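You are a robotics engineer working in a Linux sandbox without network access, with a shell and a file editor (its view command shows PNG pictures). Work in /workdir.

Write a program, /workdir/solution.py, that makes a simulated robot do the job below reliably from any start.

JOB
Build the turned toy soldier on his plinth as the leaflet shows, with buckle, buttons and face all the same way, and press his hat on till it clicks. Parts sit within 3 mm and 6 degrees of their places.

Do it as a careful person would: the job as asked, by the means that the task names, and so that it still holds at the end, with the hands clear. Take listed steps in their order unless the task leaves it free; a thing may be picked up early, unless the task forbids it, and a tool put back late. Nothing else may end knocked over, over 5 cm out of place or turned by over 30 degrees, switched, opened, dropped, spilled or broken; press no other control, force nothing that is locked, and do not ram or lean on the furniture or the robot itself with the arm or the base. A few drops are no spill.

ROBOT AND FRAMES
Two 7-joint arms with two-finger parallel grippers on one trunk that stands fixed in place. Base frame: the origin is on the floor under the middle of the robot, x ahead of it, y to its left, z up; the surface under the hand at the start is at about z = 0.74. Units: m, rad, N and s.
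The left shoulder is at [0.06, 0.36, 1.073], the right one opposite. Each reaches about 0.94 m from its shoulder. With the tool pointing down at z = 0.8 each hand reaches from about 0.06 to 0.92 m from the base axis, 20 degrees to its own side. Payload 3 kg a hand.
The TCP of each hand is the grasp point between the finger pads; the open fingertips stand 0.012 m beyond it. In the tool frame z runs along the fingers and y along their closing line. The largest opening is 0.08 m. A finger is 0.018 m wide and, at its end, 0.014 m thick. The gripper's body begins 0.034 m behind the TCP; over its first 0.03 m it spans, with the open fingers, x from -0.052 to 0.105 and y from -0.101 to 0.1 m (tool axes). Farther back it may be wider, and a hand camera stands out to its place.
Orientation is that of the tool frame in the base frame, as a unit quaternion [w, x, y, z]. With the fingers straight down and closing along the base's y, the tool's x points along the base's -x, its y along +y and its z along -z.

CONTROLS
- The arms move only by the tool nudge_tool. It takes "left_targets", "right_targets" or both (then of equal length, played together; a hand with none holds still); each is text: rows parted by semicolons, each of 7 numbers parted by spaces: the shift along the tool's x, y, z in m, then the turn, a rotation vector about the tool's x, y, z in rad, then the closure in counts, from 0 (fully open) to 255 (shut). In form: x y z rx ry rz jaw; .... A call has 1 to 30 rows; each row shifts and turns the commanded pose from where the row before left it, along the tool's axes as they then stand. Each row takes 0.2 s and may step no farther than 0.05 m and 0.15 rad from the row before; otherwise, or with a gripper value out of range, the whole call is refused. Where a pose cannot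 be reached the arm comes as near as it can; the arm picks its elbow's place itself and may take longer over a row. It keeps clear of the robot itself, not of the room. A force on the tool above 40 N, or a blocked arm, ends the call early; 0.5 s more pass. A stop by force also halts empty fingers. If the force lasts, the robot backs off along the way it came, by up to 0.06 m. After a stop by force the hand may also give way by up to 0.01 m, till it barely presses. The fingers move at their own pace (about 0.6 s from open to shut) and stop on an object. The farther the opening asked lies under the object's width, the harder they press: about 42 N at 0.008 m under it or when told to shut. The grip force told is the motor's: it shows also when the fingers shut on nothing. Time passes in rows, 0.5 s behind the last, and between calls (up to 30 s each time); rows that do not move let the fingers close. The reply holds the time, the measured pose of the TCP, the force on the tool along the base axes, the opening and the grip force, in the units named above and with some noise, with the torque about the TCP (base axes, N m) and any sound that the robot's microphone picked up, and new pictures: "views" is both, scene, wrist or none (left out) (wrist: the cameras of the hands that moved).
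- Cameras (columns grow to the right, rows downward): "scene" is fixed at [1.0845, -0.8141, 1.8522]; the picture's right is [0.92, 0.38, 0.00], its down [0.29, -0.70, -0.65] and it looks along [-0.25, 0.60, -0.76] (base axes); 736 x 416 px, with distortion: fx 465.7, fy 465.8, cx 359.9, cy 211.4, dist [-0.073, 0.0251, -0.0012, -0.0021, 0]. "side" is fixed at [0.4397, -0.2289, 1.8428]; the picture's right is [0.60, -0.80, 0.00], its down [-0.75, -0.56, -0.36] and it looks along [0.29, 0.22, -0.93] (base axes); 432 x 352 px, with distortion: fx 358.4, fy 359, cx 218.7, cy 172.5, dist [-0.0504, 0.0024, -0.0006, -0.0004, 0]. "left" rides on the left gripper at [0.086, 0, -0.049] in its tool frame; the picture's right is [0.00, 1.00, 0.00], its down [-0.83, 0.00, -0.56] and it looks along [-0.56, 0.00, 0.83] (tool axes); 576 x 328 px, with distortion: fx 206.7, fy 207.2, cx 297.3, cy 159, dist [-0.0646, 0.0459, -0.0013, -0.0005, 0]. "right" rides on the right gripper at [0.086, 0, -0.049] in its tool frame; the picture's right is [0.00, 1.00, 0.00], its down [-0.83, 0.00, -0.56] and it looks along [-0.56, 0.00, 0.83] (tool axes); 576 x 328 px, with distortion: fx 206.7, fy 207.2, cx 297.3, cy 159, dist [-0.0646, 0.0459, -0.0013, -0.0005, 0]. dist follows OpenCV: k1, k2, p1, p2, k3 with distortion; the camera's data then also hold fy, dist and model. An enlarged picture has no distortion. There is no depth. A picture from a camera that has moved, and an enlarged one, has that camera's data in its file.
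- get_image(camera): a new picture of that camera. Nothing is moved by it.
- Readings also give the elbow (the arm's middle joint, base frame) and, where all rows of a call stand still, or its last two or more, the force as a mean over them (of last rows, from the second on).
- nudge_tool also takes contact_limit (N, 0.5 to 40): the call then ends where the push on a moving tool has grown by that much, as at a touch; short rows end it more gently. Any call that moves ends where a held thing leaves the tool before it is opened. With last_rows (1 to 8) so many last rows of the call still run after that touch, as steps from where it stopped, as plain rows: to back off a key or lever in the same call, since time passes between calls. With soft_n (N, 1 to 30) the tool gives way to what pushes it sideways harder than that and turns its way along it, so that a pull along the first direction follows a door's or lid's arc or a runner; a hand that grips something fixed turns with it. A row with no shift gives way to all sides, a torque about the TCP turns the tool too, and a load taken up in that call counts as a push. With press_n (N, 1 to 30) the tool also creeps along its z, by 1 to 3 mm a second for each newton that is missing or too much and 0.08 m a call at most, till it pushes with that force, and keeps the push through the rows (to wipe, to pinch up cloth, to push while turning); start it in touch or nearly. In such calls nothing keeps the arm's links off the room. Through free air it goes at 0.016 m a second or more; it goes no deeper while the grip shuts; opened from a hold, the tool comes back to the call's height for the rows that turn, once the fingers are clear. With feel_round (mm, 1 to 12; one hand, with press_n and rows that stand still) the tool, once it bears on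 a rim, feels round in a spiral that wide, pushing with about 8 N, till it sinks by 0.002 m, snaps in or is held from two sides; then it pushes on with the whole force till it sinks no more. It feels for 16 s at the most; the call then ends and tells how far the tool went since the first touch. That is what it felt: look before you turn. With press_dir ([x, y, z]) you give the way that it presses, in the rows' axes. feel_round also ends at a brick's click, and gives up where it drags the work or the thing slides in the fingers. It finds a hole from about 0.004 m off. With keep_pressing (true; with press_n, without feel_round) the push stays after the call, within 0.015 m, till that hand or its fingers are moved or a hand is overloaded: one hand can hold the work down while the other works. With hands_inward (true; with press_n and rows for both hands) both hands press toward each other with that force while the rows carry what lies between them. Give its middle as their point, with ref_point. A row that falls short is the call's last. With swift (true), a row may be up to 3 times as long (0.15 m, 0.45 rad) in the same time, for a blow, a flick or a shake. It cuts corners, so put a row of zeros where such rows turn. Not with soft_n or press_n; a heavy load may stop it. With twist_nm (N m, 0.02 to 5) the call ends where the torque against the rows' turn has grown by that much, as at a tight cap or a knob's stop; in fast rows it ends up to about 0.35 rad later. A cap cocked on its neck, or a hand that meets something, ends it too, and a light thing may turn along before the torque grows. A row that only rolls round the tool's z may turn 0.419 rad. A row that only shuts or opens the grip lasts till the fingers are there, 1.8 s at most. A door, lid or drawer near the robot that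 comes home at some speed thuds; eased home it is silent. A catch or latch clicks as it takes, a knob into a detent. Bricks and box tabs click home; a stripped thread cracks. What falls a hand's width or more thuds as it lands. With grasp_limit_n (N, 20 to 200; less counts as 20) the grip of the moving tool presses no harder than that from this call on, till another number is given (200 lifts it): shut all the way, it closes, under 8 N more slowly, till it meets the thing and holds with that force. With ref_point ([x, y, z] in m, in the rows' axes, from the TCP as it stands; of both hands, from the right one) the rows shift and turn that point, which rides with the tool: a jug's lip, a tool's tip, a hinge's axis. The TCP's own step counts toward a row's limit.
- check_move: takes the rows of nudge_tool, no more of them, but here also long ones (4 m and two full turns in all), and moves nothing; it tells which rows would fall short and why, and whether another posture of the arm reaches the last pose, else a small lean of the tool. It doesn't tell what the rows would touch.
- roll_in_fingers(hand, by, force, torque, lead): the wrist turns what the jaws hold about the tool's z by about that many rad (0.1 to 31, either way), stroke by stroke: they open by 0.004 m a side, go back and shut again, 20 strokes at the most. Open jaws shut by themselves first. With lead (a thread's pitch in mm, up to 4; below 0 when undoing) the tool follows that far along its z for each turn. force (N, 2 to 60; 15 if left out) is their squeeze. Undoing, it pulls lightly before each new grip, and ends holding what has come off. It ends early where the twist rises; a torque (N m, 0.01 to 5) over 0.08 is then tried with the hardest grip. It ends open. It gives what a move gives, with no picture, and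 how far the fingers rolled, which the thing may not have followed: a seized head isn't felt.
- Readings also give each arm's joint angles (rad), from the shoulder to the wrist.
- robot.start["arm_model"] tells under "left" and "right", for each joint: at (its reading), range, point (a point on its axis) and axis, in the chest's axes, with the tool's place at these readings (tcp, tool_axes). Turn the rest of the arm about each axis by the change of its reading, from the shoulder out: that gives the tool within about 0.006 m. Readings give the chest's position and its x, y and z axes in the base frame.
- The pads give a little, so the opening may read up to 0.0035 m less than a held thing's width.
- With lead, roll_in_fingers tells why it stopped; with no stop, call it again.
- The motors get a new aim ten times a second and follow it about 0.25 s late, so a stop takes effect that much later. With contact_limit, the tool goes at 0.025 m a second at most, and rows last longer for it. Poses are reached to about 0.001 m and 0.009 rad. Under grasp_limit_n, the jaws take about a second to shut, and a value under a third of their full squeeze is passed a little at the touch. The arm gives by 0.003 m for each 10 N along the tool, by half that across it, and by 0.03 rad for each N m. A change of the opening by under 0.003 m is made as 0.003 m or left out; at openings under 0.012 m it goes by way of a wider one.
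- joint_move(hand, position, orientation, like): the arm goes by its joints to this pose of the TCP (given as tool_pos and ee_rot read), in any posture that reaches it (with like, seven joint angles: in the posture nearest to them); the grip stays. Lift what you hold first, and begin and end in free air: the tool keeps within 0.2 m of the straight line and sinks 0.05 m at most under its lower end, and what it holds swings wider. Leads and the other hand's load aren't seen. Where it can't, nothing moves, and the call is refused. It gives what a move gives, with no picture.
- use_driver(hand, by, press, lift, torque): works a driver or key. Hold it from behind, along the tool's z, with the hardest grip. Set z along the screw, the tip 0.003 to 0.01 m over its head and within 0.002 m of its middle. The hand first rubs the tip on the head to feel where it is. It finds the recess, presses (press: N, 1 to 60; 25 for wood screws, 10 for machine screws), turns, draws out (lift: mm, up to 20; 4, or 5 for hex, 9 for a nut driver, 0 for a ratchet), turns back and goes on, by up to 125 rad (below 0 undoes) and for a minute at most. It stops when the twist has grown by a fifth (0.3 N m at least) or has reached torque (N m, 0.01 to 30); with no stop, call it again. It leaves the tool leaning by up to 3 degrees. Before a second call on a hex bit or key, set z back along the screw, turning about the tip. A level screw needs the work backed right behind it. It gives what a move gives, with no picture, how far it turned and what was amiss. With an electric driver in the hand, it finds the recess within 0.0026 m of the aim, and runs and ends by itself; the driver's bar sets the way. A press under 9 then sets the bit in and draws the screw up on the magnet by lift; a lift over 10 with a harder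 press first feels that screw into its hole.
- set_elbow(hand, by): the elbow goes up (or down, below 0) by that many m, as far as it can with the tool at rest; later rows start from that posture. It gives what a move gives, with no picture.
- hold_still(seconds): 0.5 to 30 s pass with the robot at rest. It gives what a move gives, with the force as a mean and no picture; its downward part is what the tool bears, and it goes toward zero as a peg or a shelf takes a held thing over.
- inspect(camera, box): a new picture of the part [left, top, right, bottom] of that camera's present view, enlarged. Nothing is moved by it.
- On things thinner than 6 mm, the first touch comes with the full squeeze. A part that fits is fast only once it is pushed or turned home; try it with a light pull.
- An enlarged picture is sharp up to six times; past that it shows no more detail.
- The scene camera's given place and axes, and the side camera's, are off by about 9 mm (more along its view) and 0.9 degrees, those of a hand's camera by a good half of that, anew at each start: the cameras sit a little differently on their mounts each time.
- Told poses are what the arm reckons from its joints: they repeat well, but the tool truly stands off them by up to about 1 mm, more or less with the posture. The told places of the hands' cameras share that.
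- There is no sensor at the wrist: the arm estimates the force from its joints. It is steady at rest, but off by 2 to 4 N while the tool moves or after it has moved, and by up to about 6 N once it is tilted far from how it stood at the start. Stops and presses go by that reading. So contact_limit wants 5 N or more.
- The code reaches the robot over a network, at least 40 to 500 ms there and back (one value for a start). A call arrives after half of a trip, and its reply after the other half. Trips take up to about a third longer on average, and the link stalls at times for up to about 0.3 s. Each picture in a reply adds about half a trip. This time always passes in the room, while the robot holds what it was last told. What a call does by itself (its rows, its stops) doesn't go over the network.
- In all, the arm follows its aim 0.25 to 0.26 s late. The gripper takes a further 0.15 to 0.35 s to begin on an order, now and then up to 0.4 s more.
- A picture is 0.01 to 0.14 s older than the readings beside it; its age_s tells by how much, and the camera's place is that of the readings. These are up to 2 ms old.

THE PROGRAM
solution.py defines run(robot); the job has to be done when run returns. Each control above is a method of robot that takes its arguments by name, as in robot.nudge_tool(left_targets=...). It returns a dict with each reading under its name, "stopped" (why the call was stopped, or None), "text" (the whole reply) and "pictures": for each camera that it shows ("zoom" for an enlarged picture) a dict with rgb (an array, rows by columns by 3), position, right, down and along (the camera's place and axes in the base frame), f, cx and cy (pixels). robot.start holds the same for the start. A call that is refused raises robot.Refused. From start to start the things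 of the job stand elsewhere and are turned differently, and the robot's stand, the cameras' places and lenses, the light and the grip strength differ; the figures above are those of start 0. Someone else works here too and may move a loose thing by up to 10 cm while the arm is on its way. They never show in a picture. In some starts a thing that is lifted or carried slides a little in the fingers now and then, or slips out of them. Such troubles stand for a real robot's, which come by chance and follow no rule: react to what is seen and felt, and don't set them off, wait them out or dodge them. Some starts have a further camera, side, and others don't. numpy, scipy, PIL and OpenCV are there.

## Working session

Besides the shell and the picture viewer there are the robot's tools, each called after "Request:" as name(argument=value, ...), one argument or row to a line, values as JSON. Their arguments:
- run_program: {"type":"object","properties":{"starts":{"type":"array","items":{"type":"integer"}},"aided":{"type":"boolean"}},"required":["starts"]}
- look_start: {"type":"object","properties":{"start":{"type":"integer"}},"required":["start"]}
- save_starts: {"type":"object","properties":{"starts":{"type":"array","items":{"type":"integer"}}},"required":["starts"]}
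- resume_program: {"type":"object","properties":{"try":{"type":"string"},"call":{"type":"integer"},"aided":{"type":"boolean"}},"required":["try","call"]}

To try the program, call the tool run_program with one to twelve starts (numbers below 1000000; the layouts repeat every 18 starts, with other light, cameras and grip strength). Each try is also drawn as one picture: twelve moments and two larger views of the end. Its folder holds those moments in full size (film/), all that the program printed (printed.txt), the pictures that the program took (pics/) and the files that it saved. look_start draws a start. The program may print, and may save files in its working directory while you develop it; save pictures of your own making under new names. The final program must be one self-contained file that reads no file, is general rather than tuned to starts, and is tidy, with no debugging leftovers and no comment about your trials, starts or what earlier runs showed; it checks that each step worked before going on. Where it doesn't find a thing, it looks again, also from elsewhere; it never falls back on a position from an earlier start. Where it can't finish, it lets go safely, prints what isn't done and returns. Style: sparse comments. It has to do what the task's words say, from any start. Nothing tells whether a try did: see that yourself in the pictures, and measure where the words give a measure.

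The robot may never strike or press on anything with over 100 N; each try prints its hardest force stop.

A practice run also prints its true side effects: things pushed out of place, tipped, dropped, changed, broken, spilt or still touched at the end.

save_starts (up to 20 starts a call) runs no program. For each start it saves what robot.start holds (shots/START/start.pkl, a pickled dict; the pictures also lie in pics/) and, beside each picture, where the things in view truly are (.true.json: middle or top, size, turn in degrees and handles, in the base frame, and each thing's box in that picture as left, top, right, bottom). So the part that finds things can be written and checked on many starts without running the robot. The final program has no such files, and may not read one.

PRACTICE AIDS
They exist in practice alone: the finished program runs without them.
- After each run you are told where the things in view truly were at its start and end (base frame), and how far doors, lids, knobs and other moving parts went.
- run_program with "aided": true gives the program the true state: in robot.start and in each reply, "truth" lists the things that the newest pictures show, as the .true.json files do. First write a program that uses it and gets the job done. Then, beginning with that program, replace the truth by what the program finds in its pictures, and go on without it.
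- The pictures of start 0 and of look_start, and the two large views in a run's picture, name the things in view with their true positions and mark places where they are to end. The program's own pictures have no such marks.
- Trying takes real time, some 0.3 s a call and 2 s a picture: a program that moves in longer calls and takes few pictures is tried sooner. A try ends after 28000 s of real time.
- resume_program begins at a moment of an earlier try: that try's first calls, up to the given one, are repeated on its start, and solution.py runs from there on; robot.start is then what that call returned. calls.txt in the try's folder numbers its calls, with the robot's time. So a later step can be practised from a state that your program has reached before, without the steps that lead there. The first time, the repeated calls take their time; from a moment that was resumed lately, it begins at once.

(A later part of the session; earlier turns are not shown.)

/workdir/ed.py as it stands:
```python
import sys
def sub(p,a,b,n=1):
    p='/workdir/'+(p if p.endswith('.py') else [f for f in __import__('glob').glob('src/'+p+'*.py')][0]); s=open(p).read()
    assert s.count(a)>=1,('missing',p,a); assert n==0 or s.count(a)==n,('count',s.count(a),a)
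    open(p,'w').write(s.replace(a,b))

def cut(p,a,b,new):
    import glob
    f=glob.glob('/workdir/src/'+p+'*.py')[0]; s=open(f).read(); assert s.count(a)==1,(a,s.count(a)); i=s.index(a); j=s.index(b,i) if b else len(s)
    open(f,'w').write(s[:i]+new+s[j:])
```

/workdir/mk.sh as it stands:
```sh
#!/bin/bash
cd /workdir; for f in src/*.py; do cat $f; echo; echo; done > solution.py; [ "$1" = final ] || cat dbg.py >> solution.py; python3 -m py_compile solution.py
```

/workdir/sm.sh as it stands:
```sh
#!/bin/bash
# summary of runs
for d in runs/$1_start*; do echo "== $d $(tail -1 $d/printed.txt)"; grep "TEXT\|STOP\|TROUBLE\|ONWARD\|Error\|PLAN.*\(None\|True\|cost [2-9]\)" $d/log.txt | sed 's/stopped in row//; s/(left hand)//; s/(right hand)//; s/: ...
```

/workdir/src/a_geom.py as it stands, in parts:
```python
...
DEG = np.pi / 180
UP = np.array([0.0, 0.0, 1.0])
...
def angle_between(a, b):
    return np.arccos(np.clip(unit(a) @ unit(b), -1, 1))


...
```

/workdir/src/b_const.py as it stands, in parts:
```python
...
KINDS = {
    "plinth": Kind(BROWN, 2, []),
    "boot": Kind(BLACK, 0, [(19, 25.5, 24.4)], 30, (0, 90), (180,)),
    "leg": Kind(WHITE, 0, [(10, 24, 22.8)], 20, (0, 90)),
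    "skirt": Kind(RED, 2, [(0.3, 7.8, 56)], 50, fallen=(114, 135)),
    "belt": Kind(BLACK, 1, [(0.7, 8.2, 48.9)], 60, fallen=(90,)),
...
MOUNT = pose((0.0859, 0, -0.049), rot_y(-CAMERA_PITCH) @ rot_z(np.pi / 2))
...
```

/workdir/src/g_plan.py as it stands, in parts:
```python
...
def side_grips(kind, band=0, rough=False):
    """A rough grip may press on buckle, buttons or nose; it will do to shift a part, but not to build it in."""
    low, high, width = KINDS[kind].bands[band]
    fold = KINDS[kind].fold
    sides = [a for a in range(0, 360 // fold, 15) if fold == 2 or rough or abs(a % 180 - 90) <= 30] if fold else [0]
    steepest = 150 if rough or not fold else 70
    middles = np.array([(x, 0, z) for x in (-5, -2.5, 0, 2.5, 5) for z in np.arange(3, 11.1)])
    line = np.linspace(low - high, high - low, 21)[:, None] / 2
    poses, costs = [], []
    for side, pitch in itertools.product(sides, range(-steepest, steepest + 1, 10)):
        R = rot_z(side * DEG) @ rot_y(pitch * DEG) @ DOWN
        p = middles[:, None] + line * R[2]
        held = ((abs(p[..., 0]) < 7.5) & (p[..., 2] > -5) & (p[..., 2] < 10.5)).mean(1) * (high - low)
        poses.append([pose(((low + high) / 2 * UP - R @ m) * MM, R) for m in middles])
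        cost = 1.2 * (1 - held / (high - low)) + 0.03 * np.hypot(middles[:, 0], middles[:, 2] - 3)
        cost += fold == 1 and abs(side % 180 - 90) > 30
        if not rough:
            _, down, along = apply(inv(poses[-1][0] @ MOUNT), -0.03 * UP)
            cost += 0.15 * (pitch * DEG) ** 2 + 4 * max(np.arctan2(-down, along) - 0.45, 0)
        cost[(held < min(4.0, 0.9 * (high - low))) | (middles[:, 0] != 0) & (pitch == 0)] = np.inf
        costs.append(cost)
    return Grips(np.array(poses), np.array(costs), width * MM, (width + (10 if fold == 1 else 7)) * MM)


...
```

```bash
cd /workdir && cat src/e1_room.py src/e2_find.py; cat dbg.py
```

```text
# ---------------------------------------------------------------- what is in the way

@dataclass(eq=False)
class Thing:
    kind: str
    T: np.ndarray
    score: float = 1.0
    built: bool = False
    berth: float = 0.004
    shape: Shape = None

    def __post_init__(self):
        self.shape = self.shape or SHAPES[self.kind]

    @property
    def middle(self):
        return apply(self.T, self.shape.middle)


class Assembly:
    """Several things as one shape, in the base frame. Only those that are shown have an outline."""

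    def __init__(self, things, shown):
        self.parts = [(t.shape, inv(t.T), t.middle) for t in things]
        self.edges = np.concatenate([np.c_[apply(t.T, e[:, :3]), apply(t.T, e[:, 3:6]), e[:, 6:9] @ t.T[:3, :3].T,
                                           e[:, 9:12] @ t.T[:3, :3].T, e[:, 12]] for t in shown for e in [t.shape.edges]])
        self.spots = np.concatenate([np.c_[apply(t.T, s[:, :3]), s[:, 3:6] @ t.T[:3, :3].T, s[:, 6:]]
                                     for t in shown for s in [t.shape.spots]])
        self.middle = np.mean([t.middle for t in shown], axis=0)
        self.size = max(np.linalg.norm(t.middle - self.middle) + t.shape.size for t in things)

    def distance(self, points):
        out = np.ones(len(points))
        for shape, back, middle in self.parts:
            d = np.linalg.norm(points - middle, axis=1) - shape.size
            if (d < 0.003).any():
                d[d < 0.003] = shape.distance(apply(back, points[d < 0.003]))
            out = np.minimum(out, d)
        return out


def as_one(things, shown=None):
    return Thing("soldier", np.eye(4), shape=Assembly(things, shown or things))


def finger_solids(width):
    w = width / 2 / MM
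    return [box((-x, min(s * (w + a), s * (w + b)), z0), (x, max(s * (w + a), s * (w + b)), z1), paint)
            for s in (1, -1)
            for x, a, b, z0, z1, paint in ((9, 0, 14, -9, 12, BLACK), (10, 5, 21, -19, -9, STEEL),
                                           (10.5, 10, 26, -35, -19, STEEL))]


def skin(solids, step):
    """Points all over the surfaces of boxes."""
    out = []
    for s in solids:
        low, high = np.r_[-s.core, s.z[0]], np.r_[s.core, s.z[-1]]
        g = np.stack(np.meshgrid(*(np.linspace(a, b, int((b - a) / step) + 2) for a, b in zip(low, high))), -1)
        g = g.reshape(-1, 3)
        out.append(apply(s.frame, g[((g == low) | (g == high)).any(1)]))
    return np.concatenate(out)


PALM = [box((-21, -102, -60), (21, 102, -34), STEEL), box((-32, -100, -105), (32, 100, -60), STEEL),
        box((-52, -17, -85), (-21, 17, -45), BLACK), box((30, -7, -92), (80, 7, -66), BLACK),
        Solid([(0.01, -13, BLACK), (0.01, 13, BLACK)], (90, 0, -60), (13, 14), 4, rot_y(-34 * DEG))]
PALM_POINTS = {True: skin(PALM, 0.012), False: skin(PALM, 0.05)}
PALM_SHAPE, PALM_LOW, PALM_HIGH = Shape(PALM), PALM_POINTS[False].min(0) - 0.02, PALM_POINTS[False].max(0) + 0.02
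FINGER_POINTS = {True: skin(finger_solids(1e-6), 0.005), False: skin(finger_solids(1e-6), 1)}


def finger_points(width, dense=True):
    p = FINGER_POINTS[dense]
    return p + np.sign(p[:, 1:2]) * [0, width / 2, 0]


@lru_cache(None)
def fingers_shape(width_mm):
    return Shape(finger_solids(width_mm * MM))


def spread(poses, points):
    return points @ poses[:, :3, :3].transpose(0, 2, 1) + poses[:, None, :3, 3]


class Room:
    def __init__(self):
        self.things, self.mishaps = [], []
        self.top, self.wall, self.brink = None, 0.49, -0.68

    def gap(self, points, skip=(), far=0.03):
        """Each point's distance from the nearest obstacle, up to far."""
        p = points.reshape(-1, 3)
        table = np.hypot(np.maximum(TABLE_FRONT - p[:, 0], 0), np.maximum(p[:, 2] - TABLE, 0))
        gap = np.where(table > 0, table, p[:, 2] - TABLE)
        gap = np.minimum(np.minimum(gap, far), np.minimum(self.wall - p[:, 1], p[:, 1] - self.brink))
        for thing in self.things:
            if thing not in skip:
                near = np.flatnonzero(((p - thing.middle) ** 2).sum(1) < (thing.shape.size + far) ** 2)
                if len(near):
                    d = thing.shape.distance(apply(inv(thing.T), p[near]))
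                    gap[near] = np.minimum(gap[near], d - thing.berth)
        return gap.reshape(points.shape[:-1])

    def palm_gap(self, tools, skip):
        """For tool poses close to one another, how far the gripper's body and its camera stay clear."""
        gap = self.gap(spread(tools, PALM_POINTS[False]), skip, far=0.012).min(1)
        middle = tools[:, :3, 3].mean(0) - 0.06 * tools[0, :3, 2]
        for thing in self.things:
            if thing not in skip and np.linalg.norm(thing.middle - middle) < thing.shape.size + 0.18:
                points = apply(thing.T, thing.shape.corners)
                points = points[np.linalg.norm(points - middle, axis=1) < 0.18]
                local = (points - tools[:, None, :3, 3]) @ tools[:, :3, :3]
                rows, _ = near = np.nonzero(((local > PALM_LOW) & (local < PALM_HIGH)).all(2))
                np.minimum.at(gap, rows, PALM_SHAPE.distance(local[near]) - thing.berth)
        return gap


def arm_balls(chain, q):
    """Balls (middle, radius) that fill the arm from the elbow on; the last three fill the hand."""
    T, p, axes = chain.forward(q)
    elbow, wrist = p[:, 3], p[:, 5]
    balls = [(elbow + s * 0.05 * axes[:, 3], 0.068) for s in SIDES]
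    balls += [(elbow + s * (wrist - elbow), 0.075) for s in (0.25, 0.5, 0.75)]
    balls += [(wrist + s * 0.065 * axes[:, 5], 0.06) for s in (1, 0, -1)]
    balls += [(T[:, :3] @ (x, y, -z, 1), r) for x, y, z, r in (
        (0, 0, 0.135, 0.06), (0, 0, 0.2, 0.055), (0, 0, 0.26, 0.055), (0, 0.06, 0.05, 0.075), (0, -0.06, 0.05, 0.075),
        (0.06, 0, 0.05, 0.075))]
    return np.stack([np.c_[middle, np.full(len(q), r)] for middle, r in balls], 1), T
# ---------------------------------------------------------------- finding things

def table_tint(view):
    tints = view.tints()
    uv = view.project(lattice((0.2, 0.5, 0), 0.005) + (0.73, 0, TABLE))
    tints = sample(tints, uv[view.inside(uv)][None])[0]
    return np.median(tints[tints[:, 0] < np.percentile(tints[:, 0], 30) + 0.15], axis=0)


def chart(views, paint, points):
    """How likely the paint is at each of a grid of points."""
    total, count = np.zeros(points.shape[:2]), np.zeros(points.shape[:2])
    for view in views:
        uv = view.project(points)
        shown = view.inside(uv)
        total += shown * pick_out(view.paints, paint, uv)
        count += shown
    return total / np.maximum(count, 1)


def plan_grid(z, step, x=(0.5, 1.02), y=(-0.72, 0.8)):
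    X, Y = np.meshgrid(np.arange(*x, step), np.arange(*y, step), indexing="ij")
    return np.dstack([X, Y, np.full(X.shape, z)])


def find_top(views):
    """The outline of the table's top, which ends at a wall on the left."""
    grid = plan_grid(TABLE, 0.004, (0.44, 1.04), (-0.9, 0.9))
    wood = (chart(views, WOOD, grid) + chart(views, MAT, grid) > 0.6).astype(np.uint8)
    wood = cv2.morphologyEx(cv2.morphologyEx(wood, cv2.MORPH_CLOSE, np.ones((3, 3))), cv2.MORPH_OPEN, np.ones((7, 7)))
    patches = cv2.findContours(wood, cv2.RETR_EXTERNAL, cv2.CHAIN_APPROX_SIMPLE)[0]
    j, i = cv2.convexHull(max(patches, key=cv2.contourArea))[:, 0].T
    return grid[i, j, :2]


def within(corners, points):
    """How far inside the convex outline the points lie."""
    sides = unit(np.roll(corners, -1, 0) - corners) @ [[0, 1], [-1, 0]]
    sides *= np.sign(((corners.mean(0) - corners) * sides).sum(1))[:, None]
    return (points[..., :2] @ sides.T - (corners * sides).sum(1)).min(-1)


def find_leaflet(views):
    shape, best = SHAPES["leaflet"], (0, None)
    shifts = lattice((0.06, 0.35, 0), (0.004, 0.006, 1))
    for yaw in np.arange(-12, 13, 3) * DEG:
        T = pose((0.94, 0, TABLE), rot_z(yaw))
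        score = edge_match([shape] * len(views), T, views, shifts, 4 * MM) * paint_match(shape, T, views, shifts)
        best = max(best, (score.max(), shifted(T, shifts[score.argmax()])), key=lambda b: b[0])
    T, share = fit([shape] * len(views), best[1], views, [0.01, 0.01, 0.001, 0.003, 0.003, 0.05], np.array([8, 5, 3, 2]) * MM)
    return Thing("leaflet", T, share, berth=0.012)


def find_boards(views):
    grid = plan_grid(TABLE + 0.009, 0.002)
    mat = cv2.morphologyEx((chart(views, MAT, grid) > 0.5).astype(np.uint8), cv2.MORPH_OPEN, np.ones((5, 5)))
    boards = []
    for contour in sorted(cv2.findContours(mat, cv2.RETR_EXTERNAL, cv2.CHAIN_APPROX_SIMPLE)[0], key=cv2.contourArea)[::-1]:
        (j, i), sides, angle = cv2.minAreaRect(contour)
        if not 0.2 < min(sides) * 0.002 <= max(sides) * 0.002 < 0.33:
            continue
        tries = []
        for kind, quarter in [("body board", 0), ("body board", 1)] + [("head board", k) for k in range(4)]:
            shapes = [SHAPES[kind]] * len(views)
            T = pose((*grid[int(i), int(j), :2], TABLE), rot_z(quarter * np.pi / 2 - angle * DEG))
            shifts = lattice((0.016, 0.016, 0), 0.002)
            T = shifted(T, shifts[edge_match(shapes, T, views, shifts, 2.5 * MM).argmax()])
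            T, share = fit(shapes, T, views, [0.01, 0.01, 0.0005, 0.001, 0.001, 0.05], np.array([5, 3, 2, 1.5]) * MM)
            tries.append(Thing(kind, T, share * paint_match(SHAPES[kind], T, views, count=200)[0], berth=0.0))
        boards.append(max(tries, key=lambda t: t.score))
    return boards


def ground_points(view, uv, z):
    rays = np.c_[(uv - view.centre) / view.f, np.ones(len(uv))] @ view.camera[:3, :3].T
    return view.camera[:3, 3] + rays * ((z - view.camera[2, 3]) / np.minimum(rays[:, 2], -0.05))[:, None]


def clues(views, paint, room, spacing, anyhow):
    """Places on the table, a little apart, where the views show a patch of the paint that nothing known explains."""
    places = []
    for view in views:
        size = max(3, int(0.005 * view.scale(ground_points(view, view.centre[None], TABLE)[0])))
        patch = cv2.blur((view.paints[paint] > 0.9).astype(np.float32), (size, size)) > 0.85
        depth = cv2.distanceTransform(patch.astype(np.uint8), cv2.DIST_L2, 3)[::size // 2 + 1, ::size // 2 + 1]
        uv = np.argwhere(depth)[:, ::-1] * (size // 2 + 1.0)
        points = ground_points(view, uv, TABLE - 0.01)
        keep = np.flatnonzero(within(room.top, points) > 0.008)
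        known = [t for t in room.things if t.kind not in FLAT and (not anyhow or paint in t.shape.spots[:, 7])]
        for shape, T in view.blockers + [(t.shape, t.T) for t in known]:
            keep = keep[~hidden(points[keep], view.camera[:3, 3], shape, T, 4 * MM)]
        places.append(np.c_[ground_points(view, uv[keep], TABLE + 0.02), depth[depth > 0][keep] / size])
    places, chosen = np.concatenate(places), []
    while len(places):
        chosen.append(places[places[:, 3].argmax(), :3])
        places = places[np.linalg.norm(places[:, :3] - chosen[-1], axis=1) > spacing]
    return chosen


def views_of(point, radius, views, most=3):
    """The views that show the ball round the point best."""
    probes = point + radius * np.array([(0, 0, 0), (1, 0, 0), (-1, 0, 0), (0, 1, 0), (0, -1, 0), (0, 0, 1)])
    worth = []
    for view in views:
        shown = view.inside(view.project(probes))
        for shape, T in view.blockers if shown.any() else ():
            shown &= ~hidden(probes, view.camera[:3, 3], shape, T, 0.0)
        worth.append((shown.mean() > 0.6) * shown.mean() ** 2 * view.scale(point))
    return [views[k] for k in np.argsort(worth)[::-1][:most] if worth[k] > 0.4 * max(worth)]


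def rest_turns(kind, tilts):
    for tilt in tilts:
        if tilt % 180 or kind == "yoke":
            yaws = np.arange(0, 180 if kind in ("leg", "yoke") and tilt <= 90 else 360, 15)
        else:
            yaws = [0]
        yield from (rot_z(yaw * DEG) @ rot_x(tilt * DEG) for yaw in yaws)


def resting(shape, R, place, height=TABLE):
    return pose((*(place - R @ shape.middle)[:2], height - (shape.edges[:, :3] @ R[2]).min()), R)


def likeness(shape, T, views, tolerance, shifts=np.zeros((1, 3)), count=200):
    return edge_match([shape] * len(views), T, views, shifts, tolerance, count) * paint_match(shape, T, views, shifts, count)


def best_spin(kind, T, views, tolerance):
    """The part turned about its own axis to where it looks as in the pictures."""
    if not KINDS[kind].fold or kind == "yoke":
        return T
    turns = [T @ pose(R=rot_z(a * DEG)) for a in np.arange(0, 360 / KINDS[kind].fold, 10)]
    return max(turns, key=lambda t: likeness(SHAPES[kind], t, views, tolerance)[0])


def stands_out(kind, T, views):
    """The share of the part's surroundings in the views that has not its own paint."""
    same = []
    for view in views:
        uv = view.project(apply(T, SHAPES[kind].edges[:, :3]))
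        hull = cv2.convexHull(uv.astype(np.float32))[:, 0]
        hull = np.r_[hull, hull[:1]]
        way = np.r_[0, np.cumsum(np.linalg.norm(np.diff(hull, axis=0), axis=1))]
        ring = np.c_[[np.interp(np.linspace(0, way[-1], 40), way, c) for c in hull.T]].T
        ring += unit(ring - ring.mean(0)) * 0.004 * view.scale(T[:3, 3])
        same.extend(pick_out(view.paints, KINDS[kind].paint, ring[view.inside(ring)]) > 0.9)
    return 1 - np.mean(same) if same else 0.0


def search(kind, place, views, tilts, heights=None):
    """The part of that kind that agrees best with the views, near the place."""
    shape, tries = SHAPES[kind], []
    reach = 0.012 + 0.4 * shape.size
    heights = (0, 0.009, 0.017)[:2 + (kind == "brim")] if heights is None else heights
    shifts = np.concatenate([lattice((reach, reach, 0), 0.0025) + z * UP for z in heights])
    for R in rest_turns(kind, tilts):
        T = resting(shape, R, place)
        score = paint_match(shape, T, views, shifts, 50)
        likely = shifts[score > max(0.4, 0.7 * score.max())]
        if len(likely):
            score = score[score > max(0.4, 0.7 * score.max())] * edge_match([shape] * len(views), T, views, likely, 2 * MM)
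            tries.append((score.max(), shifted(T, likely[score.argmax()])))
    tries.sort(key=lambda t: -t[0])
    unlike = [t for t in tries if angle_between(t[1][:3, 2], tries[0][1][:3, 2]) > 0.8]
    found = [Thing(kind, None, 0.0)]
    for score, T in tries[:1] + unlike[:1]:
        if score > max(0.2, 0.6 * tries[0][0]):
            shapes, doubt = [shape] * len(views), [0.01, 0.01, 0.003, 0.1, 0.1, 0.2]
            T = fit(shapes, T, views, doubt, np.array([4, 2.5]) * MM, 1 * MM)[0]
            T = best_spin(kind, T, views, 1.2 * MM)
            T, share = fit(shapes, T, views, doubt, np.array([2.5, 1.5, 1]) * MM, 1 * MM)
            found.append(Thing(kind, T, share * paint_match(shape, T, views, count=200)[0] * stands_out(kind, T, views) ** 2))
    return max(found, key=lambda thing: thing.score)


def pin_down(thing, views):
    """The pose of a loose part from close views, whichever way it lies."""
    kind = KINDS[thing.kind]
    tilts = kind.tilts + ((11, 22) if kind.bands[0][2] > 30 else ()) + (kind.fallen if thing.T[2, 2] < 0.8 else ())
    found = search(thing.kind, thing.middle, views, tilts)
    tries = [Thing(thing.kind, None, 0.0)]
    for T in [thing.T] + [found.T] * (found.T is not None):
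        shapes, doubt = [thing.shape] * len(views), [0.01, 0.01, 0.003, 0.1, 0.1, 0.1]
        T = fit(shapes, T, views, doubt, np.array([3, 2, 1.2]) * MM, 0.3 * MM)[0]
        T = best_spin(thing.kind, T, views, 0.6 * MM)
        T, share = fit(shapes, T, views, doubt, np.array([1.5, 1, 0.6, 0.4]) * MM, 0.3 * MM)
        tries.append(Thing(thing.kind, T, share * paint_match(thing.shape, T, views, count=200)[0]))
    return max(tries, key=lambda t: t.score)


def still_there(thing, views):
    near = views_of(thing.middle, 0.012, views)
    return bool(near) and likeness(thing.shape, thing.T, near, 1.5 * MM, lattice((0.003, 0.003, 0.003), 0.0015)).max() > 0.35


def overlap(a, b):
    depth = min(u.shape.distance(apply(inv(u.T) @ v.T, v.shape.spots[::7, :3] * 0.8 + 0.2 * v.shape.middle)).min()
                for u, v in ((a, b), (b, a)))
    return depth < -2 * MM or np.linalg.norm((a.middle - b.middle)[:2]) < 0.01


def find_parts(views, room, wanted, fallen=False, anyhow=False):
    """Adds to the room the wanted parts that the views show, the large ones first."""
    for group in LOOKALIKES:
        seen = []
        for kind in set(group) & set(wanted):
            tilts = ANY_TILT if anyhow else KINDS[kind].tilts + fallen * KINDS[kind].fallen
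            for place in clues(views, KINDS[kind].paint, room, max(0.022, SHAPES[kind].size), anyhow):
                near = views_of(place, 0.012, views)
                if near:
                    seen.append(search(kind, place, near, tilts, (0, 0.009, 0.021, 0.037) if anyhow else None))
        for thing in sorted(seen, key=lambda t: -t.score):
            if thing.score > 0.22 and thing.kind in wanted and not any(overlap(thing, t) for t in room.things if t.kind in KINDS):
                wanted.remove(thing.kind)
                room.things.append(thing)


# ================= development only
import pickle, time, traceback
np.set_printoptions(precision=1, suppress=True, linewidth=200)
ALL = []; LOG = []; VIEWS = []; NOTE = open('log.txt', 'w'); CLOCK = [0.0]
def say(*a):
    print(f'{CLOCK[0]:6.1f}', *a, file=NOTE, flush=True)
def _wrap(owner, name, after=None, before=None):
    f = getattr(owner, name) if isinstance(owner, type) else owner[name]
    def g(*a, **k):
        if before: before(*a, **k)
        r = f(*a, **k)
        if after: after(r, *a, **k)
        return r
    setattr(owner, name, g) if isinstance(owner, type) else owner.__setitem__(name, g)
def _blk(v):
    out = []
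    for sh, T in v.blockers:
        n = [k for k, s in SHAPES.items() if s is sh] or (['rack'] if sh is RACK else [round(2e3 * (abs(sh.solids[0].frame[1, 3]) - 0.007))])
        out.append((n[0], T))
    return out
def _pic(v, h, *a, **k):
    v.n = len(VIEWS); ALL[:] = ALL[-6:] + [v]; VIEWS.append(dict(jpg=cv2.imencode('.png', v.rgb)[1], f=v.f, c=v.centre, camera=v.camera, tool=v.tool, wood=v.wood, blk=_blk(v), h=h.name, q=h.q, t=CLOCK[0]))
_wrap(Hand, 'picture', _pic)
def _note(h, reply):
    CLOCK[0] = reply['clock']; r = reply['stopped']
    if r: say('  STOP', h.name, r[:90])
    for line in reply['text'].splitlines():
        if any(w in line.lower() for w in ('click', 'thud', 'sound', 'heard', 'short')) and CLOCK[0] > 0: say('  TEXT', line[:200])
_wrap(Hand, 'note', before=_note)
def _delta(T, T0, axes=np.eye(3)): return f'd {axes.T @ (T[:3,3]-T0[:3,3])*1e3} r {axes.T @ rotvec(T[:3,:3]@T0[:3,:3].T)/DEG}'
def _meas(r, th, views, doubt, slack=0, axes=np.eye(3), *a):
    ns = [getattr(v, 'n', None) or [u.n for u in ALL if u.rgb is v.rgb][0] for v in views]
    LOG.append(('measure', th.kind if th.kind in KINDS else th.shape.spec, ns, th.T, r[0], r[1]))
    m = pose(th.shape.middle)
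    say('  measure', len(LOG) - 1, th.kind, ns, f'{r[1]:.2f}', _delta(r[0] @ m, (th.T if th.kind in KINDS else np.eye(4)) @ m, axes))
QUIET = [0]
_wrap(globals(), 'measure', lambda *a, **k: QUIET[0] or _meas(*a, **k))
def _held(r, th, view, usual):
    QUIET[0] = 0; LOG.append(('held', th.kind, [view.n], th.T, r[0], r[1])); m = pose(th.shape.middle)
    say('  held', len(LOG) - 1, th.kind, [view.n], f'{r[1]:.2f}', _delta(r[0] @ m, th.T @ m, view.tool[:3, :3]))
_wrap(globals(), 'measure_held', _held, lambda *a: QUIET.__setitem__(0, 1))
class Spy:
    def __init__(self, robot): self.robot = robot
    def __getattr__(self, n): return getattr(self.robot, n)
    def joint_move(self, **k):
        h = [h for h in JOB[0].hands if h.name == k['hand']][0]; q0 = h.q
        try: r = self.robot.joint_move(**k)
        except self.robot.Refused as e:
            say('REFUSED', str(e)[:100], k['hand'], q0.round(2).tolist(), np.round(k['like'], 2).tolist(), np.round(k['position'], 3).tolist()); raise
        q = np.array(r[k['hand'] + '_joint angles'])
        if abs(q - k['like']).max() > .12 or r['stopped']: say('  ASTRAY', k['hand'], q0.round(2).tolist(), np.round(k['like'], 2).tolist(), q.round(2).tolist(), r[k['hand'] + '_tool_pos'])
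        return r
def _route(r, h, goal): len(r) > 1 and say('  route', len(r), f'{time.process_time() - CPU[0]:.1f}s', bool(h.load), [(T[:3, 3] * 1e3).round().tolist() for T in h.chain.forward(np.r_[[h.q], r])[0]])
CPU = [0]
_wrap(Hand, 'route', _route, lambda *a: CPU.__setitem__(0, time.process_time()))
_print = print
def print(*a, **k):
    import sys
    if sys.exc_info()[0] not in (None, Trouble) and 'file' not in k: say('Error', traceback.format_exc())
    _print(*a, **k)
def _pin(r, th, views):
    LOG.append(('pin', th.kind, [v.n for v in views], th.T, r.T, r.score))
    say('  pin', len(LOG) - 1, th.kind, [v.n for v in views], f'{r.score:.2f}', *((r.middle * 1e3, f'tilt {angle_between(r.T[:3,2],UP)/DEG:.1f} yaw {heading(r.T[:3,0])/DEG:.1f}') if r.T is not None else ()))
_wrap(globals(), 'pin_down', _pin)
def _glide(r, h, *goals, **k):
    if 'contact_limit' in k or 'press_n' in k :
        say('  glide', k or '', 'tcp', h.tcp[:3, 3] * 1e3, 'miss', _delta(h.tcp, goals[-1]), 'F', h.force, f'w {h.width*1e3:.1f}')
_wrap(Hand, 'glide', _glide)
def _home(r, h, goal, point=np.zeros(3)): say('  homed', (apply(h.tcp, point) - apply(goal, point)) * 1e3, 'F', h.force)
_wrap(Hand, 'home_in', _home)
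def _plan(r, h, th, *a):
    say('PLAN', h.name, th.kind, None if r is None else f'cost {r.cost:.2f} rough {r.rough} w {r.grips.width*1e3:.0f} open {r.opening*1e3:.0f} toolz {(th.T@r.take)[:3,2].round(2).tolist()} -> {(r.end@r.grip)[:3,2].round(2).tolist()} end {r.end[:3,3]*1e3}')
_wrap(globals(), 'plan_step', _plan); _wrap(globals(), 'plan_shift', _plan)
for _n in [n for n in vars(Job) if not n.startswith('_') and n not in ('use', 'built', 'loose', 'seat', 'shift_stack', 'stack', 'nearest_hand', 'builder', 'over_seat', 'close_in', 'lift', 'keep_to', 'locate_stack', 'check_hold', 'build', 'fit_furniture', 'height', 'lower')]:
    _wrap(Job, _n, before=lambda *a, _n=_n, **k: say(_n, *[x.kind for x in a if hasattr(x, 'kind')]))
def _stock(r, job, *a):
    say('  wall', job.room.wall, *[f'\n      {t.kind} {t.score:.2f} {t.middle*1e3} tilt {angle_between(t.T[:3,2],UP)/DEG:.0f}' for t in job.room.things if not t.built or t.kind == 'plinth'])
_wrap(Job, 'take_stock', _stock)
JOB = []
def _asm(r, a, things, shown): a.spec = [(t.kind, t.T.copy(), t in shown) for t in things]
_wrap(Assembly, '__init__', _asm)
_wrap(globals(), 'seat_error', lambda r, th, seat: say(f'  seat error {th.kind} {r[0]*1e3:.1f} {r[1]*1e3:.1f} {r[2]/DEG:.1f}') if r[0] < .02 else 0)
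_wrap(globals(), 'plan_onward', lambda r, h, *a: say('ONWARD', r and (r.cost, r.end[:3, 3] * 1e3)))
def _open(r, h, w, **k): say(f'  open {w*1e3:.0f} -> {h.width*1e3:.1f}') if w < .079 else 0
_wrap(Hand, 'open_to', _open)
_wrap(Job, '__init__', lambda r, j, robot: JOB.append(j))
def _trouble(self, *a):
    say('TROUBLE', *a); Exception.__init__(self, *a)
Trouble.__init__ = _trouble
_run = run
def run(robot):
    t0 = time.time(); c0 = time.process_time()
    try:
        _run(Spy(robot))
    except Exception:
        say(traceback.format_exc()); print(traceback.format_exc()[-300:])
    finally:
        print(f'done {JOB[0].done} clock {CLOCK[0]:.0f} real {time.time()-t0:.0f} cpu {time.process_time()-c0:.0f} views {len(VIEWS)}')
        pickle.dump(dict(log=LOG, views=VIEWS, things=[(t.kind, t.T, t.built, t.berth) for t in JOB[0].room.things], mounts=[h.mount for h in JOB[0].hands]), open('dbg.pkl', 'wb'))
```

```bash
cd /workdir && python3 - <<'E'
from ed import *
sub('g_', """            cost += 0.15 * (pitch * DEG) ** 2 + 4 * max(np.arctan2(-down, along) - 0.45, 0)
""", """            cost += 0.15 * (pitch * DEG) ** 2 + 4 * max(np.arctan2(-down, along) - 0.45, 0)
            cost += 2 * max(0.7 - angle_between(R @ MOUNT[:3, 3], UP), 0) * (not KINDS[kind].steady)
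""")
E
sed -i 's/TEXT\\|STOP/TEXT\\|REFUSED\\|ASTRAY\\|STOP/' sm.sh; ./mk.sh; cat sm.sh | head -3 | cut -c1-200; timeout 500 python3 pt.py 4 | tail -20
```

```text
#!/bin/bash
# summary of runs
for d in runs/$1_start*; do echo "== $d $(tail -1 $d/printed.txt)"; grep "TEXT\|REFUSED\|ASTRAY\|STOP\|TROUBLE\|ONWARD\|Error\|PLAN.*\(None\|True\|cost [2-9]\)" $d/log.txt | sed 's/stopped in row//; s
4 41s leg 1.8/-60°/12 | [shift 4.7 w72 o80 13s] | arm 1.5/50°/12 | [shift 3.3 w13 o20 1s] | arm 1.3/50°/12
```

Request:
run_program(
  starts=[12,13,14,15,16,17],
)

```text
start 12: the program ran to its end; ended at 1179 s after 846 calls; force stops 0; side effects: none; picture: runs/019_start12/film.png
truly, at the start (base frame, m): dowelled plinth middle [0.637, 0.05, 0.787], turned 178.0 degrees; boot middle [0.77, 0.279, 0.762], turned 28.0 degrees; trouser leg middle [0.823, 0.504, 0.757], turned 168.0 degrees; boot middle [0.74, 0.424, 0.762], turned 109.0 degrees; trouser leg middle [0.719, 0.338, 0.766], turned -70.0 degrees; coat skirt middle [0.612, 0.316, 0.765], turned -85.0 degrees; belt middle [0.613, 0.504, 0.744], turned -90.0 degrees; buttoned chest middle [0.867, 0.223, 0.774], turned -169.0 degrees; shoulder yoke middle [0.73, 0.519, 0.751], turned -41.0 degrees; arm middle [0.918, -0.326, 0.749], turned -24.0 degrees; arm middle [0.89, -0.238, 0.754], turned 46.0 degrees; painted head middle [0.626, -0.124, 0.774], turned -139.0 degrees; hat brim middle [0.665, -0.293, 0.759], turned -90.0 degrees; plume middle [0.841, -0.328, 0.768], turned -120.0 degrees; tall hat middle [0.771, -0.364, 0.757], turned -157.0 degrees; soldier head board middle [0.74, -0.208, 0.758], turned -90.0 degrees
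truly, at the end (base frame, m): dowelled plinth middle [0.636, 0.051, 0.787], turned 178.0 degrees; boot middle [0.649, 0.05, 0.775], turned -176.0 degrees; trouser leg middle [0.622, 0.052, 0.805], turned 110.0 degrees; boot middle [0.623, 0.051, 0.775], turned -9.0 degrees; trouser leg middle [0.649, 0.05, 0.805], turned -86.0 degrees; coat skirt middle [0.636, 0.051, 0.841], turned -2.0 degrees; belt middle [0.637, 0.052, 0.844], turned -3.0 degrees; buttoned chest middle [0.636, 0.052, 0.874], turned -3.0 degrees; shoulder yoke middle [0.636, 0.052, 0.902], turned -2.0 degrees; arm middle [0.673, 0.051, 0.876], turned -175.0 degrees; arm middle [0.6, 0.054, 0.876], turned 66.0 degrees; painted head middle [0.636, 0.053, 0.925], turned -3.0 degrees; hat brim middle [0.636, 0.053, 0.936], turned -85.0 degrees; plume middle [0.636, 0.053, 0.98], turned -116.0 degrees; tall hat middle [0.636, 0.053, 0.956], turned -140.0 degrees
Looking again: the part has slipped out of the fingers
done 14 clock 1179 real 1441 cpu 175 views 208

start 13: the program ran to its end; ended at 1384 s after 896 calls; force stops 0; side effects: none; picture: runs/019_start13/film.png
truly, at the start (base frame, m): dowelled plinth middle [0.743, -0.012, 0.787], turned 180.0 degrees; boot middle [0.654, 0.134, 0.762], turned -139.0 degrees; trouser leg middle [0.714, 0.405, 0.751], turned -179.0 degrees; boot middle [0.767, 0.404, 0.753], turned 12.0 degrees; trouser leg middle [0.647, 0.228, 0.766], turned 149.0 degrees; coat skirt middle [0.576, 0.216, 0.759], turned 86.0 degrees; belt middle [0.629, 0.396, 0.75], turned -121.0 degrees; buttoned chest middle [0.799, 0.194, 0.774], turned -132.0 degrees; shoulder yoke middle [0.865, 0.303, 0.76], turned -16.0 degrees; arm middle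 [0.917, -0.27, 0.749], turned 76.0 degrees; arm middle [0.867, -0.156, 0.749], turned 87.0 degrees; painted head middle [0.568, -0.2, 0.765], turned 83.0 degrees; hat brim middle [0.665, -0.393, 0.759], turned -90.0 degrees; plume middle [0.669, -0.322, 0.768], turned 33.0 degrees; tall hat middle [0.759, -0.416, 0.766], turned 143.0 degrees; soldier body board middle [0.74, 0.253, 0.744], turned -90.0 degrees
truly, at the end (base frame, m): dowelled plinth middle [0.742, -0.01, 0.787], turned -180.0 degrees; boot middle [0.729, -0.01, 0.775], turned 108.0 degrees; trouser leg middle [0.756, -0.01, 0.805], turned 20.0 degrees; boot middle [0.756, -0.01, 0.775], turned -23.0 degrees; trouser leg middle [0.729, -0.01, 0.805], turned 124.0 degrees; coat skirt middle [0.742, -0.01, 0.841], turned 0.0 degrees; belt middle [0.742, -0.011, 0.844], turned 180.0 degrees; buttoned chest middle [0.742, -0.011, 0.874], turned 180.0 degrees; shoulder yoke middle [0.742, -0.01, 0.902], turned -1.0 degrees; arm middle [0.706, -0.009, 0.876], turned 15.0 degrees; arm middle [0.779, -0.011, 0.876], turned 178.0 degrees; painted head middle [0.743, -0.01, 0.925], turned 179.0 degrees; hat brim middle [0.743, -0.009, 0.936], turned -69.0 degrees; plume middle [0.743, -0.009, 0.98], turned 84.0 degrees; tall hat middle [0.743, -0.01, 0.956], turned -156.0 degrees
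Looking again: the boot is not where it was
Looking again: the part has slipped out of the fingers
done 14 clock 1384 real 1597 cpu 187 views 224

start 14: the program ran to its end; ended at 1570 s after 1131 calls; force stops 0; side effects: none; picture: runs/019_start14/film.png
truly, at the start (base frame, m): dowelled plinth middle [0.703, 0.0, 0.787], turned -109.0 degrees; boot middle [0.612, 0.113, 0.753], turned 117.0 degrees; trouser leg middle [0.66, 0.363, 0.766], turned -84.0 degrees; boot middle [0.632, 0.286, 0.762], turned 171.0 degrees; trouser leg middle [0.726, 0.392, 0.766], turned -116.0 degrees; coat skirt middle [0.73, 0.131, 0.765], turned 112.0 degrees; belt middle [0.699, 0.264, 0.753], turned 33.0 degrees; buttoned chest middle [0.867, 0.188, 0.774], turned -80.0 degrees; shoulder yoke middle [0.858, 0.291, 0.76], turned 30.0 degrees; arm middle [0.844, -0.193, 0.757], turned 80.0 degrees; arm middle [0.923, -0.423, 0.752], turned 75.0 degrees; painted head middle [0.57, -0.163, 0.765], turned 152.0 degrees; hat brim middle [0.675, -0.393, 0.759], turned -94.0 degrees; plume middle [0.757, -0.368, 0.768], turned -131.0 degrees; tall hat middle [0.7, -0.322, 0.766], turned 168.0 degrees; soldier head board middle [0.756, -0.314, 0.758], turned -94.0 degrees
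truly, at the end (base frame, m): dowelled plinth middle [0.703, -0.001, 0.787], turned -109.0 degrees; boot middle [0.699, -0.014, 0.775], turned 78.0 degrees; trouser leg middle [0.698, -0.014, 0.805], turned 136.0 degrees; boot middle [0.707, 0.011, 0.775], turned -146.0 degrees; trouser leg middle [0.708, 0.012, 0.805], turned -91.0 degrees; coat skirt middle [0.703, -0.001, 0.841], turned 71.0 degrees; belt middle [0.703, -0.001, 0.844], turned -109.0 degrees; buttoned chest middle [0.703, -0.001, 0.874], turned -106.0 degrees; shoulder yoke middle [0.703, -0.001, 0.902], turned 75.0 degrees; arm middle [0.712, 0.035, 0.876], turned 59.0 degrees; arm middle [0.693, -0.036, 0.876], turned -119.0 degrees; painted head middle [0.703, -0.001, 0.925], turned -105.0 degrees; hat brim middle [0.704, -0.001, 0.936], turned -94.0 degrees; plume middle [0.703, -0.001, 0.98], turned -87.0 degrees; tall hat middle [0.703, -0.001, 0.956], turned -152.0 degrees
Looking again: the part has slipped out of the fingers
Looking again: the part has slipped out of the fingers
Looking again: stopped in row 3 (right hand): the force on the tool changed by as much as was asked; the commanded pose now lies on the row's line, as far along as the tool got
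Looking again: stopped in row 6 (right hand): the force on the tool changed by as much as was asked; the commanded pose now lies on the row's line, as far along as the tool got
Looking again: the part has slipped out of the fingers
Looking again: the hat has moved
done 14 clock 1570 real 1783 cpu 247 views 293

start 15: the program ran to its end; ended at 1609 s after 1039 calls; force stops 0; side effects: none; picture: runs/019_start15/film.png
truly, at the start (base frame, m): dowelled plinth middle [0.719, 0.031, 0.787], turned 142.0 degrees; boot middle [0.712, 0.262, 0.762], turned 133.0 degrees; trouser leg middle [0.662, 0.447, 0.751], turned -173.0 degrees; boot middle [0.645, 0.281, 0.762], turned -61.0 degrees; trouser leg middle [0.792, 0.285, 0.766], turned -143.0 degrees; coat skirt middle [0.753, 0.183, 0.768], turned 74.0 degrees; belt middle [0.74, 0.378, 0.753], turned 94.0 degrees; buttoned chest middle [0.838, 0.184, 0.774], turned 98.0 degrees; shoulder yoke middle [0.616, 0.421, 0.76], turned 87.0 degrees; arm middle [0.885, -0.352, 0.758], turned 173.0 degrees; arm middle [0.8, -0.173, 0.758], turned 97.0 degrees; painted head middle [0.567, -0.116, 0.765], turned 45.0 degrees; hat brim middle [0.681, -0.362, 0.759], turned -92.0 degrees; plume middle [0.808, -0.363, 0.768], turned 107.0 degrees; tall hat middle [0.754, -0.395, 0.766], turned -175.0 degrees; soldier body board middle [0.747, 0.294, 0.744], turned -89.0 degrees
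truly, at the end (base frame, m): dowelled plinth middle [0.719, 0.031, 0.787], turned 142.0 degrees; boot middle [0.73, 0.023, 0.775], turned -148.0 degrees; trouser leg middle [0.708, 0.04, 0.805], turned -94.0 degrees; boot middle [0.708, 0.04, 0.775], turned 49.0 degrees; trouser leg middle [0.73, 0.023, 0.805], turned 148.0 degrees; coat skirt middle [0.719, 0.031, 0.841], turned -37.0 degrees; belt middle [0.719, 0.031, 0.844], turned -37.0 degrees; buttoned chest middle [0.72, 0.031, 0.874], turned -37.0 degrees; shoulder yoke middle [0.72, 0.031, 0.902], turned -36.0 degrees; arm middle [0.967, -0.389, 0.749], turned -35.0 degrees; arm middle [0.749, 0.01, 0.876], turned -172.0 degrees; painted head middle [0.567, -0.116, 0.765], turned 45.0 degrees; hat brim middle [0.681, -0.362, 0.759], turned -92.0 degrees; plume middle [0.808, -0.363, 0.768], turned 107.0 degrees; tall hat middle [0.754, -0.395, 0.766], turned -175.0 degrees
Looking again: the chest does not go in
Looking again: the chest has moved
Looking again: the part has slipped out of the fingers
Looking again: no way to take the arm
Looking again: no way to take the arm
Looking again: no way to take the arm
Looking again: no way to take the arm
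Looking again: no way to take the arm
Looking again: no way to take the arm
Looking again: no way to take the arm
Looking again: no way to take the arm
Looking again: no way to take the arm
Not built in: arm, head, brim, hat, plume
done 9 clock 1609 real 1925 cpu 382 views 321

start 16: the program ran to its end; ended at 1287 s after 846 calls; force stops 0; side effects: none; picture: runs/019_start16/film.png
truly, at the start (base frame, m): dowelled plinth middle [0.722, -0.023, 0.787], turned 171.0 degrees; boot middle [0.601, 0.12, 0.753], turned -23.0 degrees; trouser leg middle [0.615, 0.348, 0.766], turned 119.0 degrees; boot middle [0.617, 0.306, 0.762], turned 176.0 degrees; trouser leg middle [0.791, 0.318, 0.766], turned -77.0 degrees; coat skirt middle [0.695, 0.202, 0.768], turned -146.0 degrees; belt middle [0.728, 0.403, 0.749], turned 132.0 degrees; buttoned chest middle [0.835, 0.11, 0.771], turned -129.0 degrees; shoulder yoke middle [0.859, 0.385, 0.759], turned -104.0 degrees; arm middle [0.894, -0.169, 0.754], turned -175.0 degrees; arm middle [0.898, -0.358, 0.753], turned -128.0 degrees; painted head middle [0.575, -0.325, 0.765], turned -2.0 degrees; hat brim middle [0.672, -0.388, 0.759], turned -93.0 degrees; plume middle [0.842, -0.432, 0.768], turned -23.0 degrees; tall hat middle [0.836, -0.345, 0.766], turned 151.0 degrees; soldier body board middle [0.728, 0.256, 0.744], turned -92.0 degrees
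truly, at the end (base frame, m): dowelled plinth middle [0.717, -0.025, 0.787], turned 172.0 degrees; boot middle [0.73, -0.027, 0.775], turned -64.0 degrees; trouser leg middle [0.703, -0.023, 0.805], turned 88.0 degrees; boot middle [0.704, -0.023, 0.775], turned 46.0 degrees; trouser leg middle [0.73, -0.027, 0.805], turned -126.0 degrees; coat skirt middle [0.717, -0.025, 0.841], turned 173.0 degrees; belt middle [0.717, -0.025, 0.844], turned -7.0 degrees; buttoned chest middle [0.717, -0.025, 0.874], turned -7.0 degrees; shoulder yoke middle [0.717, -0.025, 0.902], turned 171.0 degrees; arm middle [0.754, -0.031, 0.876], turned -123.0 degrees; arm middle [0.681, -0.02, 0.876], turned 102.0 degrees; painted head middle [0.717, -0.025, 0.925], turned -8.0 degrees; hat brim middle [0.717, -0.025, 0.936], turned -91.0 degrees; plume middle [0.717, -0.025, 0.98], turned 13.0 degrees; tall hat middle [0.717, -0.025, 0.956], turned -170.0 degrees
Looking again: the leg is not where it was
done 14 clock 1287 real 1546 cpu 193 views 206

start 17: the program ran to its end; ended at 1482 s after 963 calls; force stops 0; side effects: none; picture: runs/019_start17/film.png
truly, at the start (base frame, m): dowelled plinth middle [0.715, 0.008, 0.787], turned 101.0 degrees; boot middle [0.58, 0.307, 0.753], turned 98.0 degrees; trouser leg middle [0.842, 0.505, 0.757], turned -32.0 degrees; boot middle [0.72, 0.445, 0.762], turned -128.0 degrees; trouser leg middle [0.828, 0.416, 0.766], turned -92.0 degrees; coat skirt middle [0.741, 0.294, 0.768], turned 55.0 degrees; belt middle [0.645, 0.497, 0.749], turned -152.0 degrees; buttoned chest middle [0.83, 0.246, 0.774], turned -141.0 degrees; shoulder yoke middle [0.861, 0.364, 0.76], turned 5.0 degrees; arm middle [0.809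, -0.168, 0.758], turned -31.0 degrees; arm middle [0.819, -0.109, 0.758], turned -78.0 degrees; painted head middle [0.577, -0.328, 0.765], turned -128.0 degrees; hat brim middle [0.682, -0.321, 0.759], turned -88.0 degrees; plume middle [0.721, -0.256, 0.768], turned 166.0 degrees; tall hat middle [0.791, -0.357, 0.766], turned -117.0 degrees; soldier head board middle [0.754, -0.234, 0.758], turned -88.0 degrees
truly, at the end (base frame, m): dowelled plinth middle [0.714, 0.009, 0.787], turned 100.0 degrees; boot middle [0.716, -0.004, 0.775], turned -9.0 degrees; trouser leg middle [0.711, 0.022, 0.805], turned -154.0 degrees; boot middle [0.712, 0.022, 0.775], turned -27.0 degrees; trouser leg middle [0.716, -0.005, 0.805], turned -75.0 degrees; coat skirt middle [0.714, 0.009, 0.841], turned 100.0 degrees; belt middle [0.715, 0.009, 0.844], turned -80.0 degrees; buttoned chest middle [0.714, 0.008, 0.874], turned -80.0 degrees; shoulder yoke middle [0.715, 0.008, 0.902], turned -80.0 degrees; arm middle [0.709, 0.044, 0.876], turned 24.0 degrees; arm middle [0.721, -0.028, 0.876], turned -155.0 degrees; painted head middle [0.715, 0.008, 0.925], turned -80.0 degrees; hat brim middle [0.715, 0.009, 0.936], turned -28.0 degrees; plume middle [0.715, 0.008, 0.98], turned 160.0 degrees; tall hat middle [0.715, 0.008, 0.956], turned -91.0 degrees
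Looking again: the boot is not where it was
Looking again: the chest does not sit in the fingers as it should
Looking again: the part has slipped out of the fingers
Looking again: the part has slipped out of the fingers
done 14 clock 1482 real 1624 cpu 218 views 255
```

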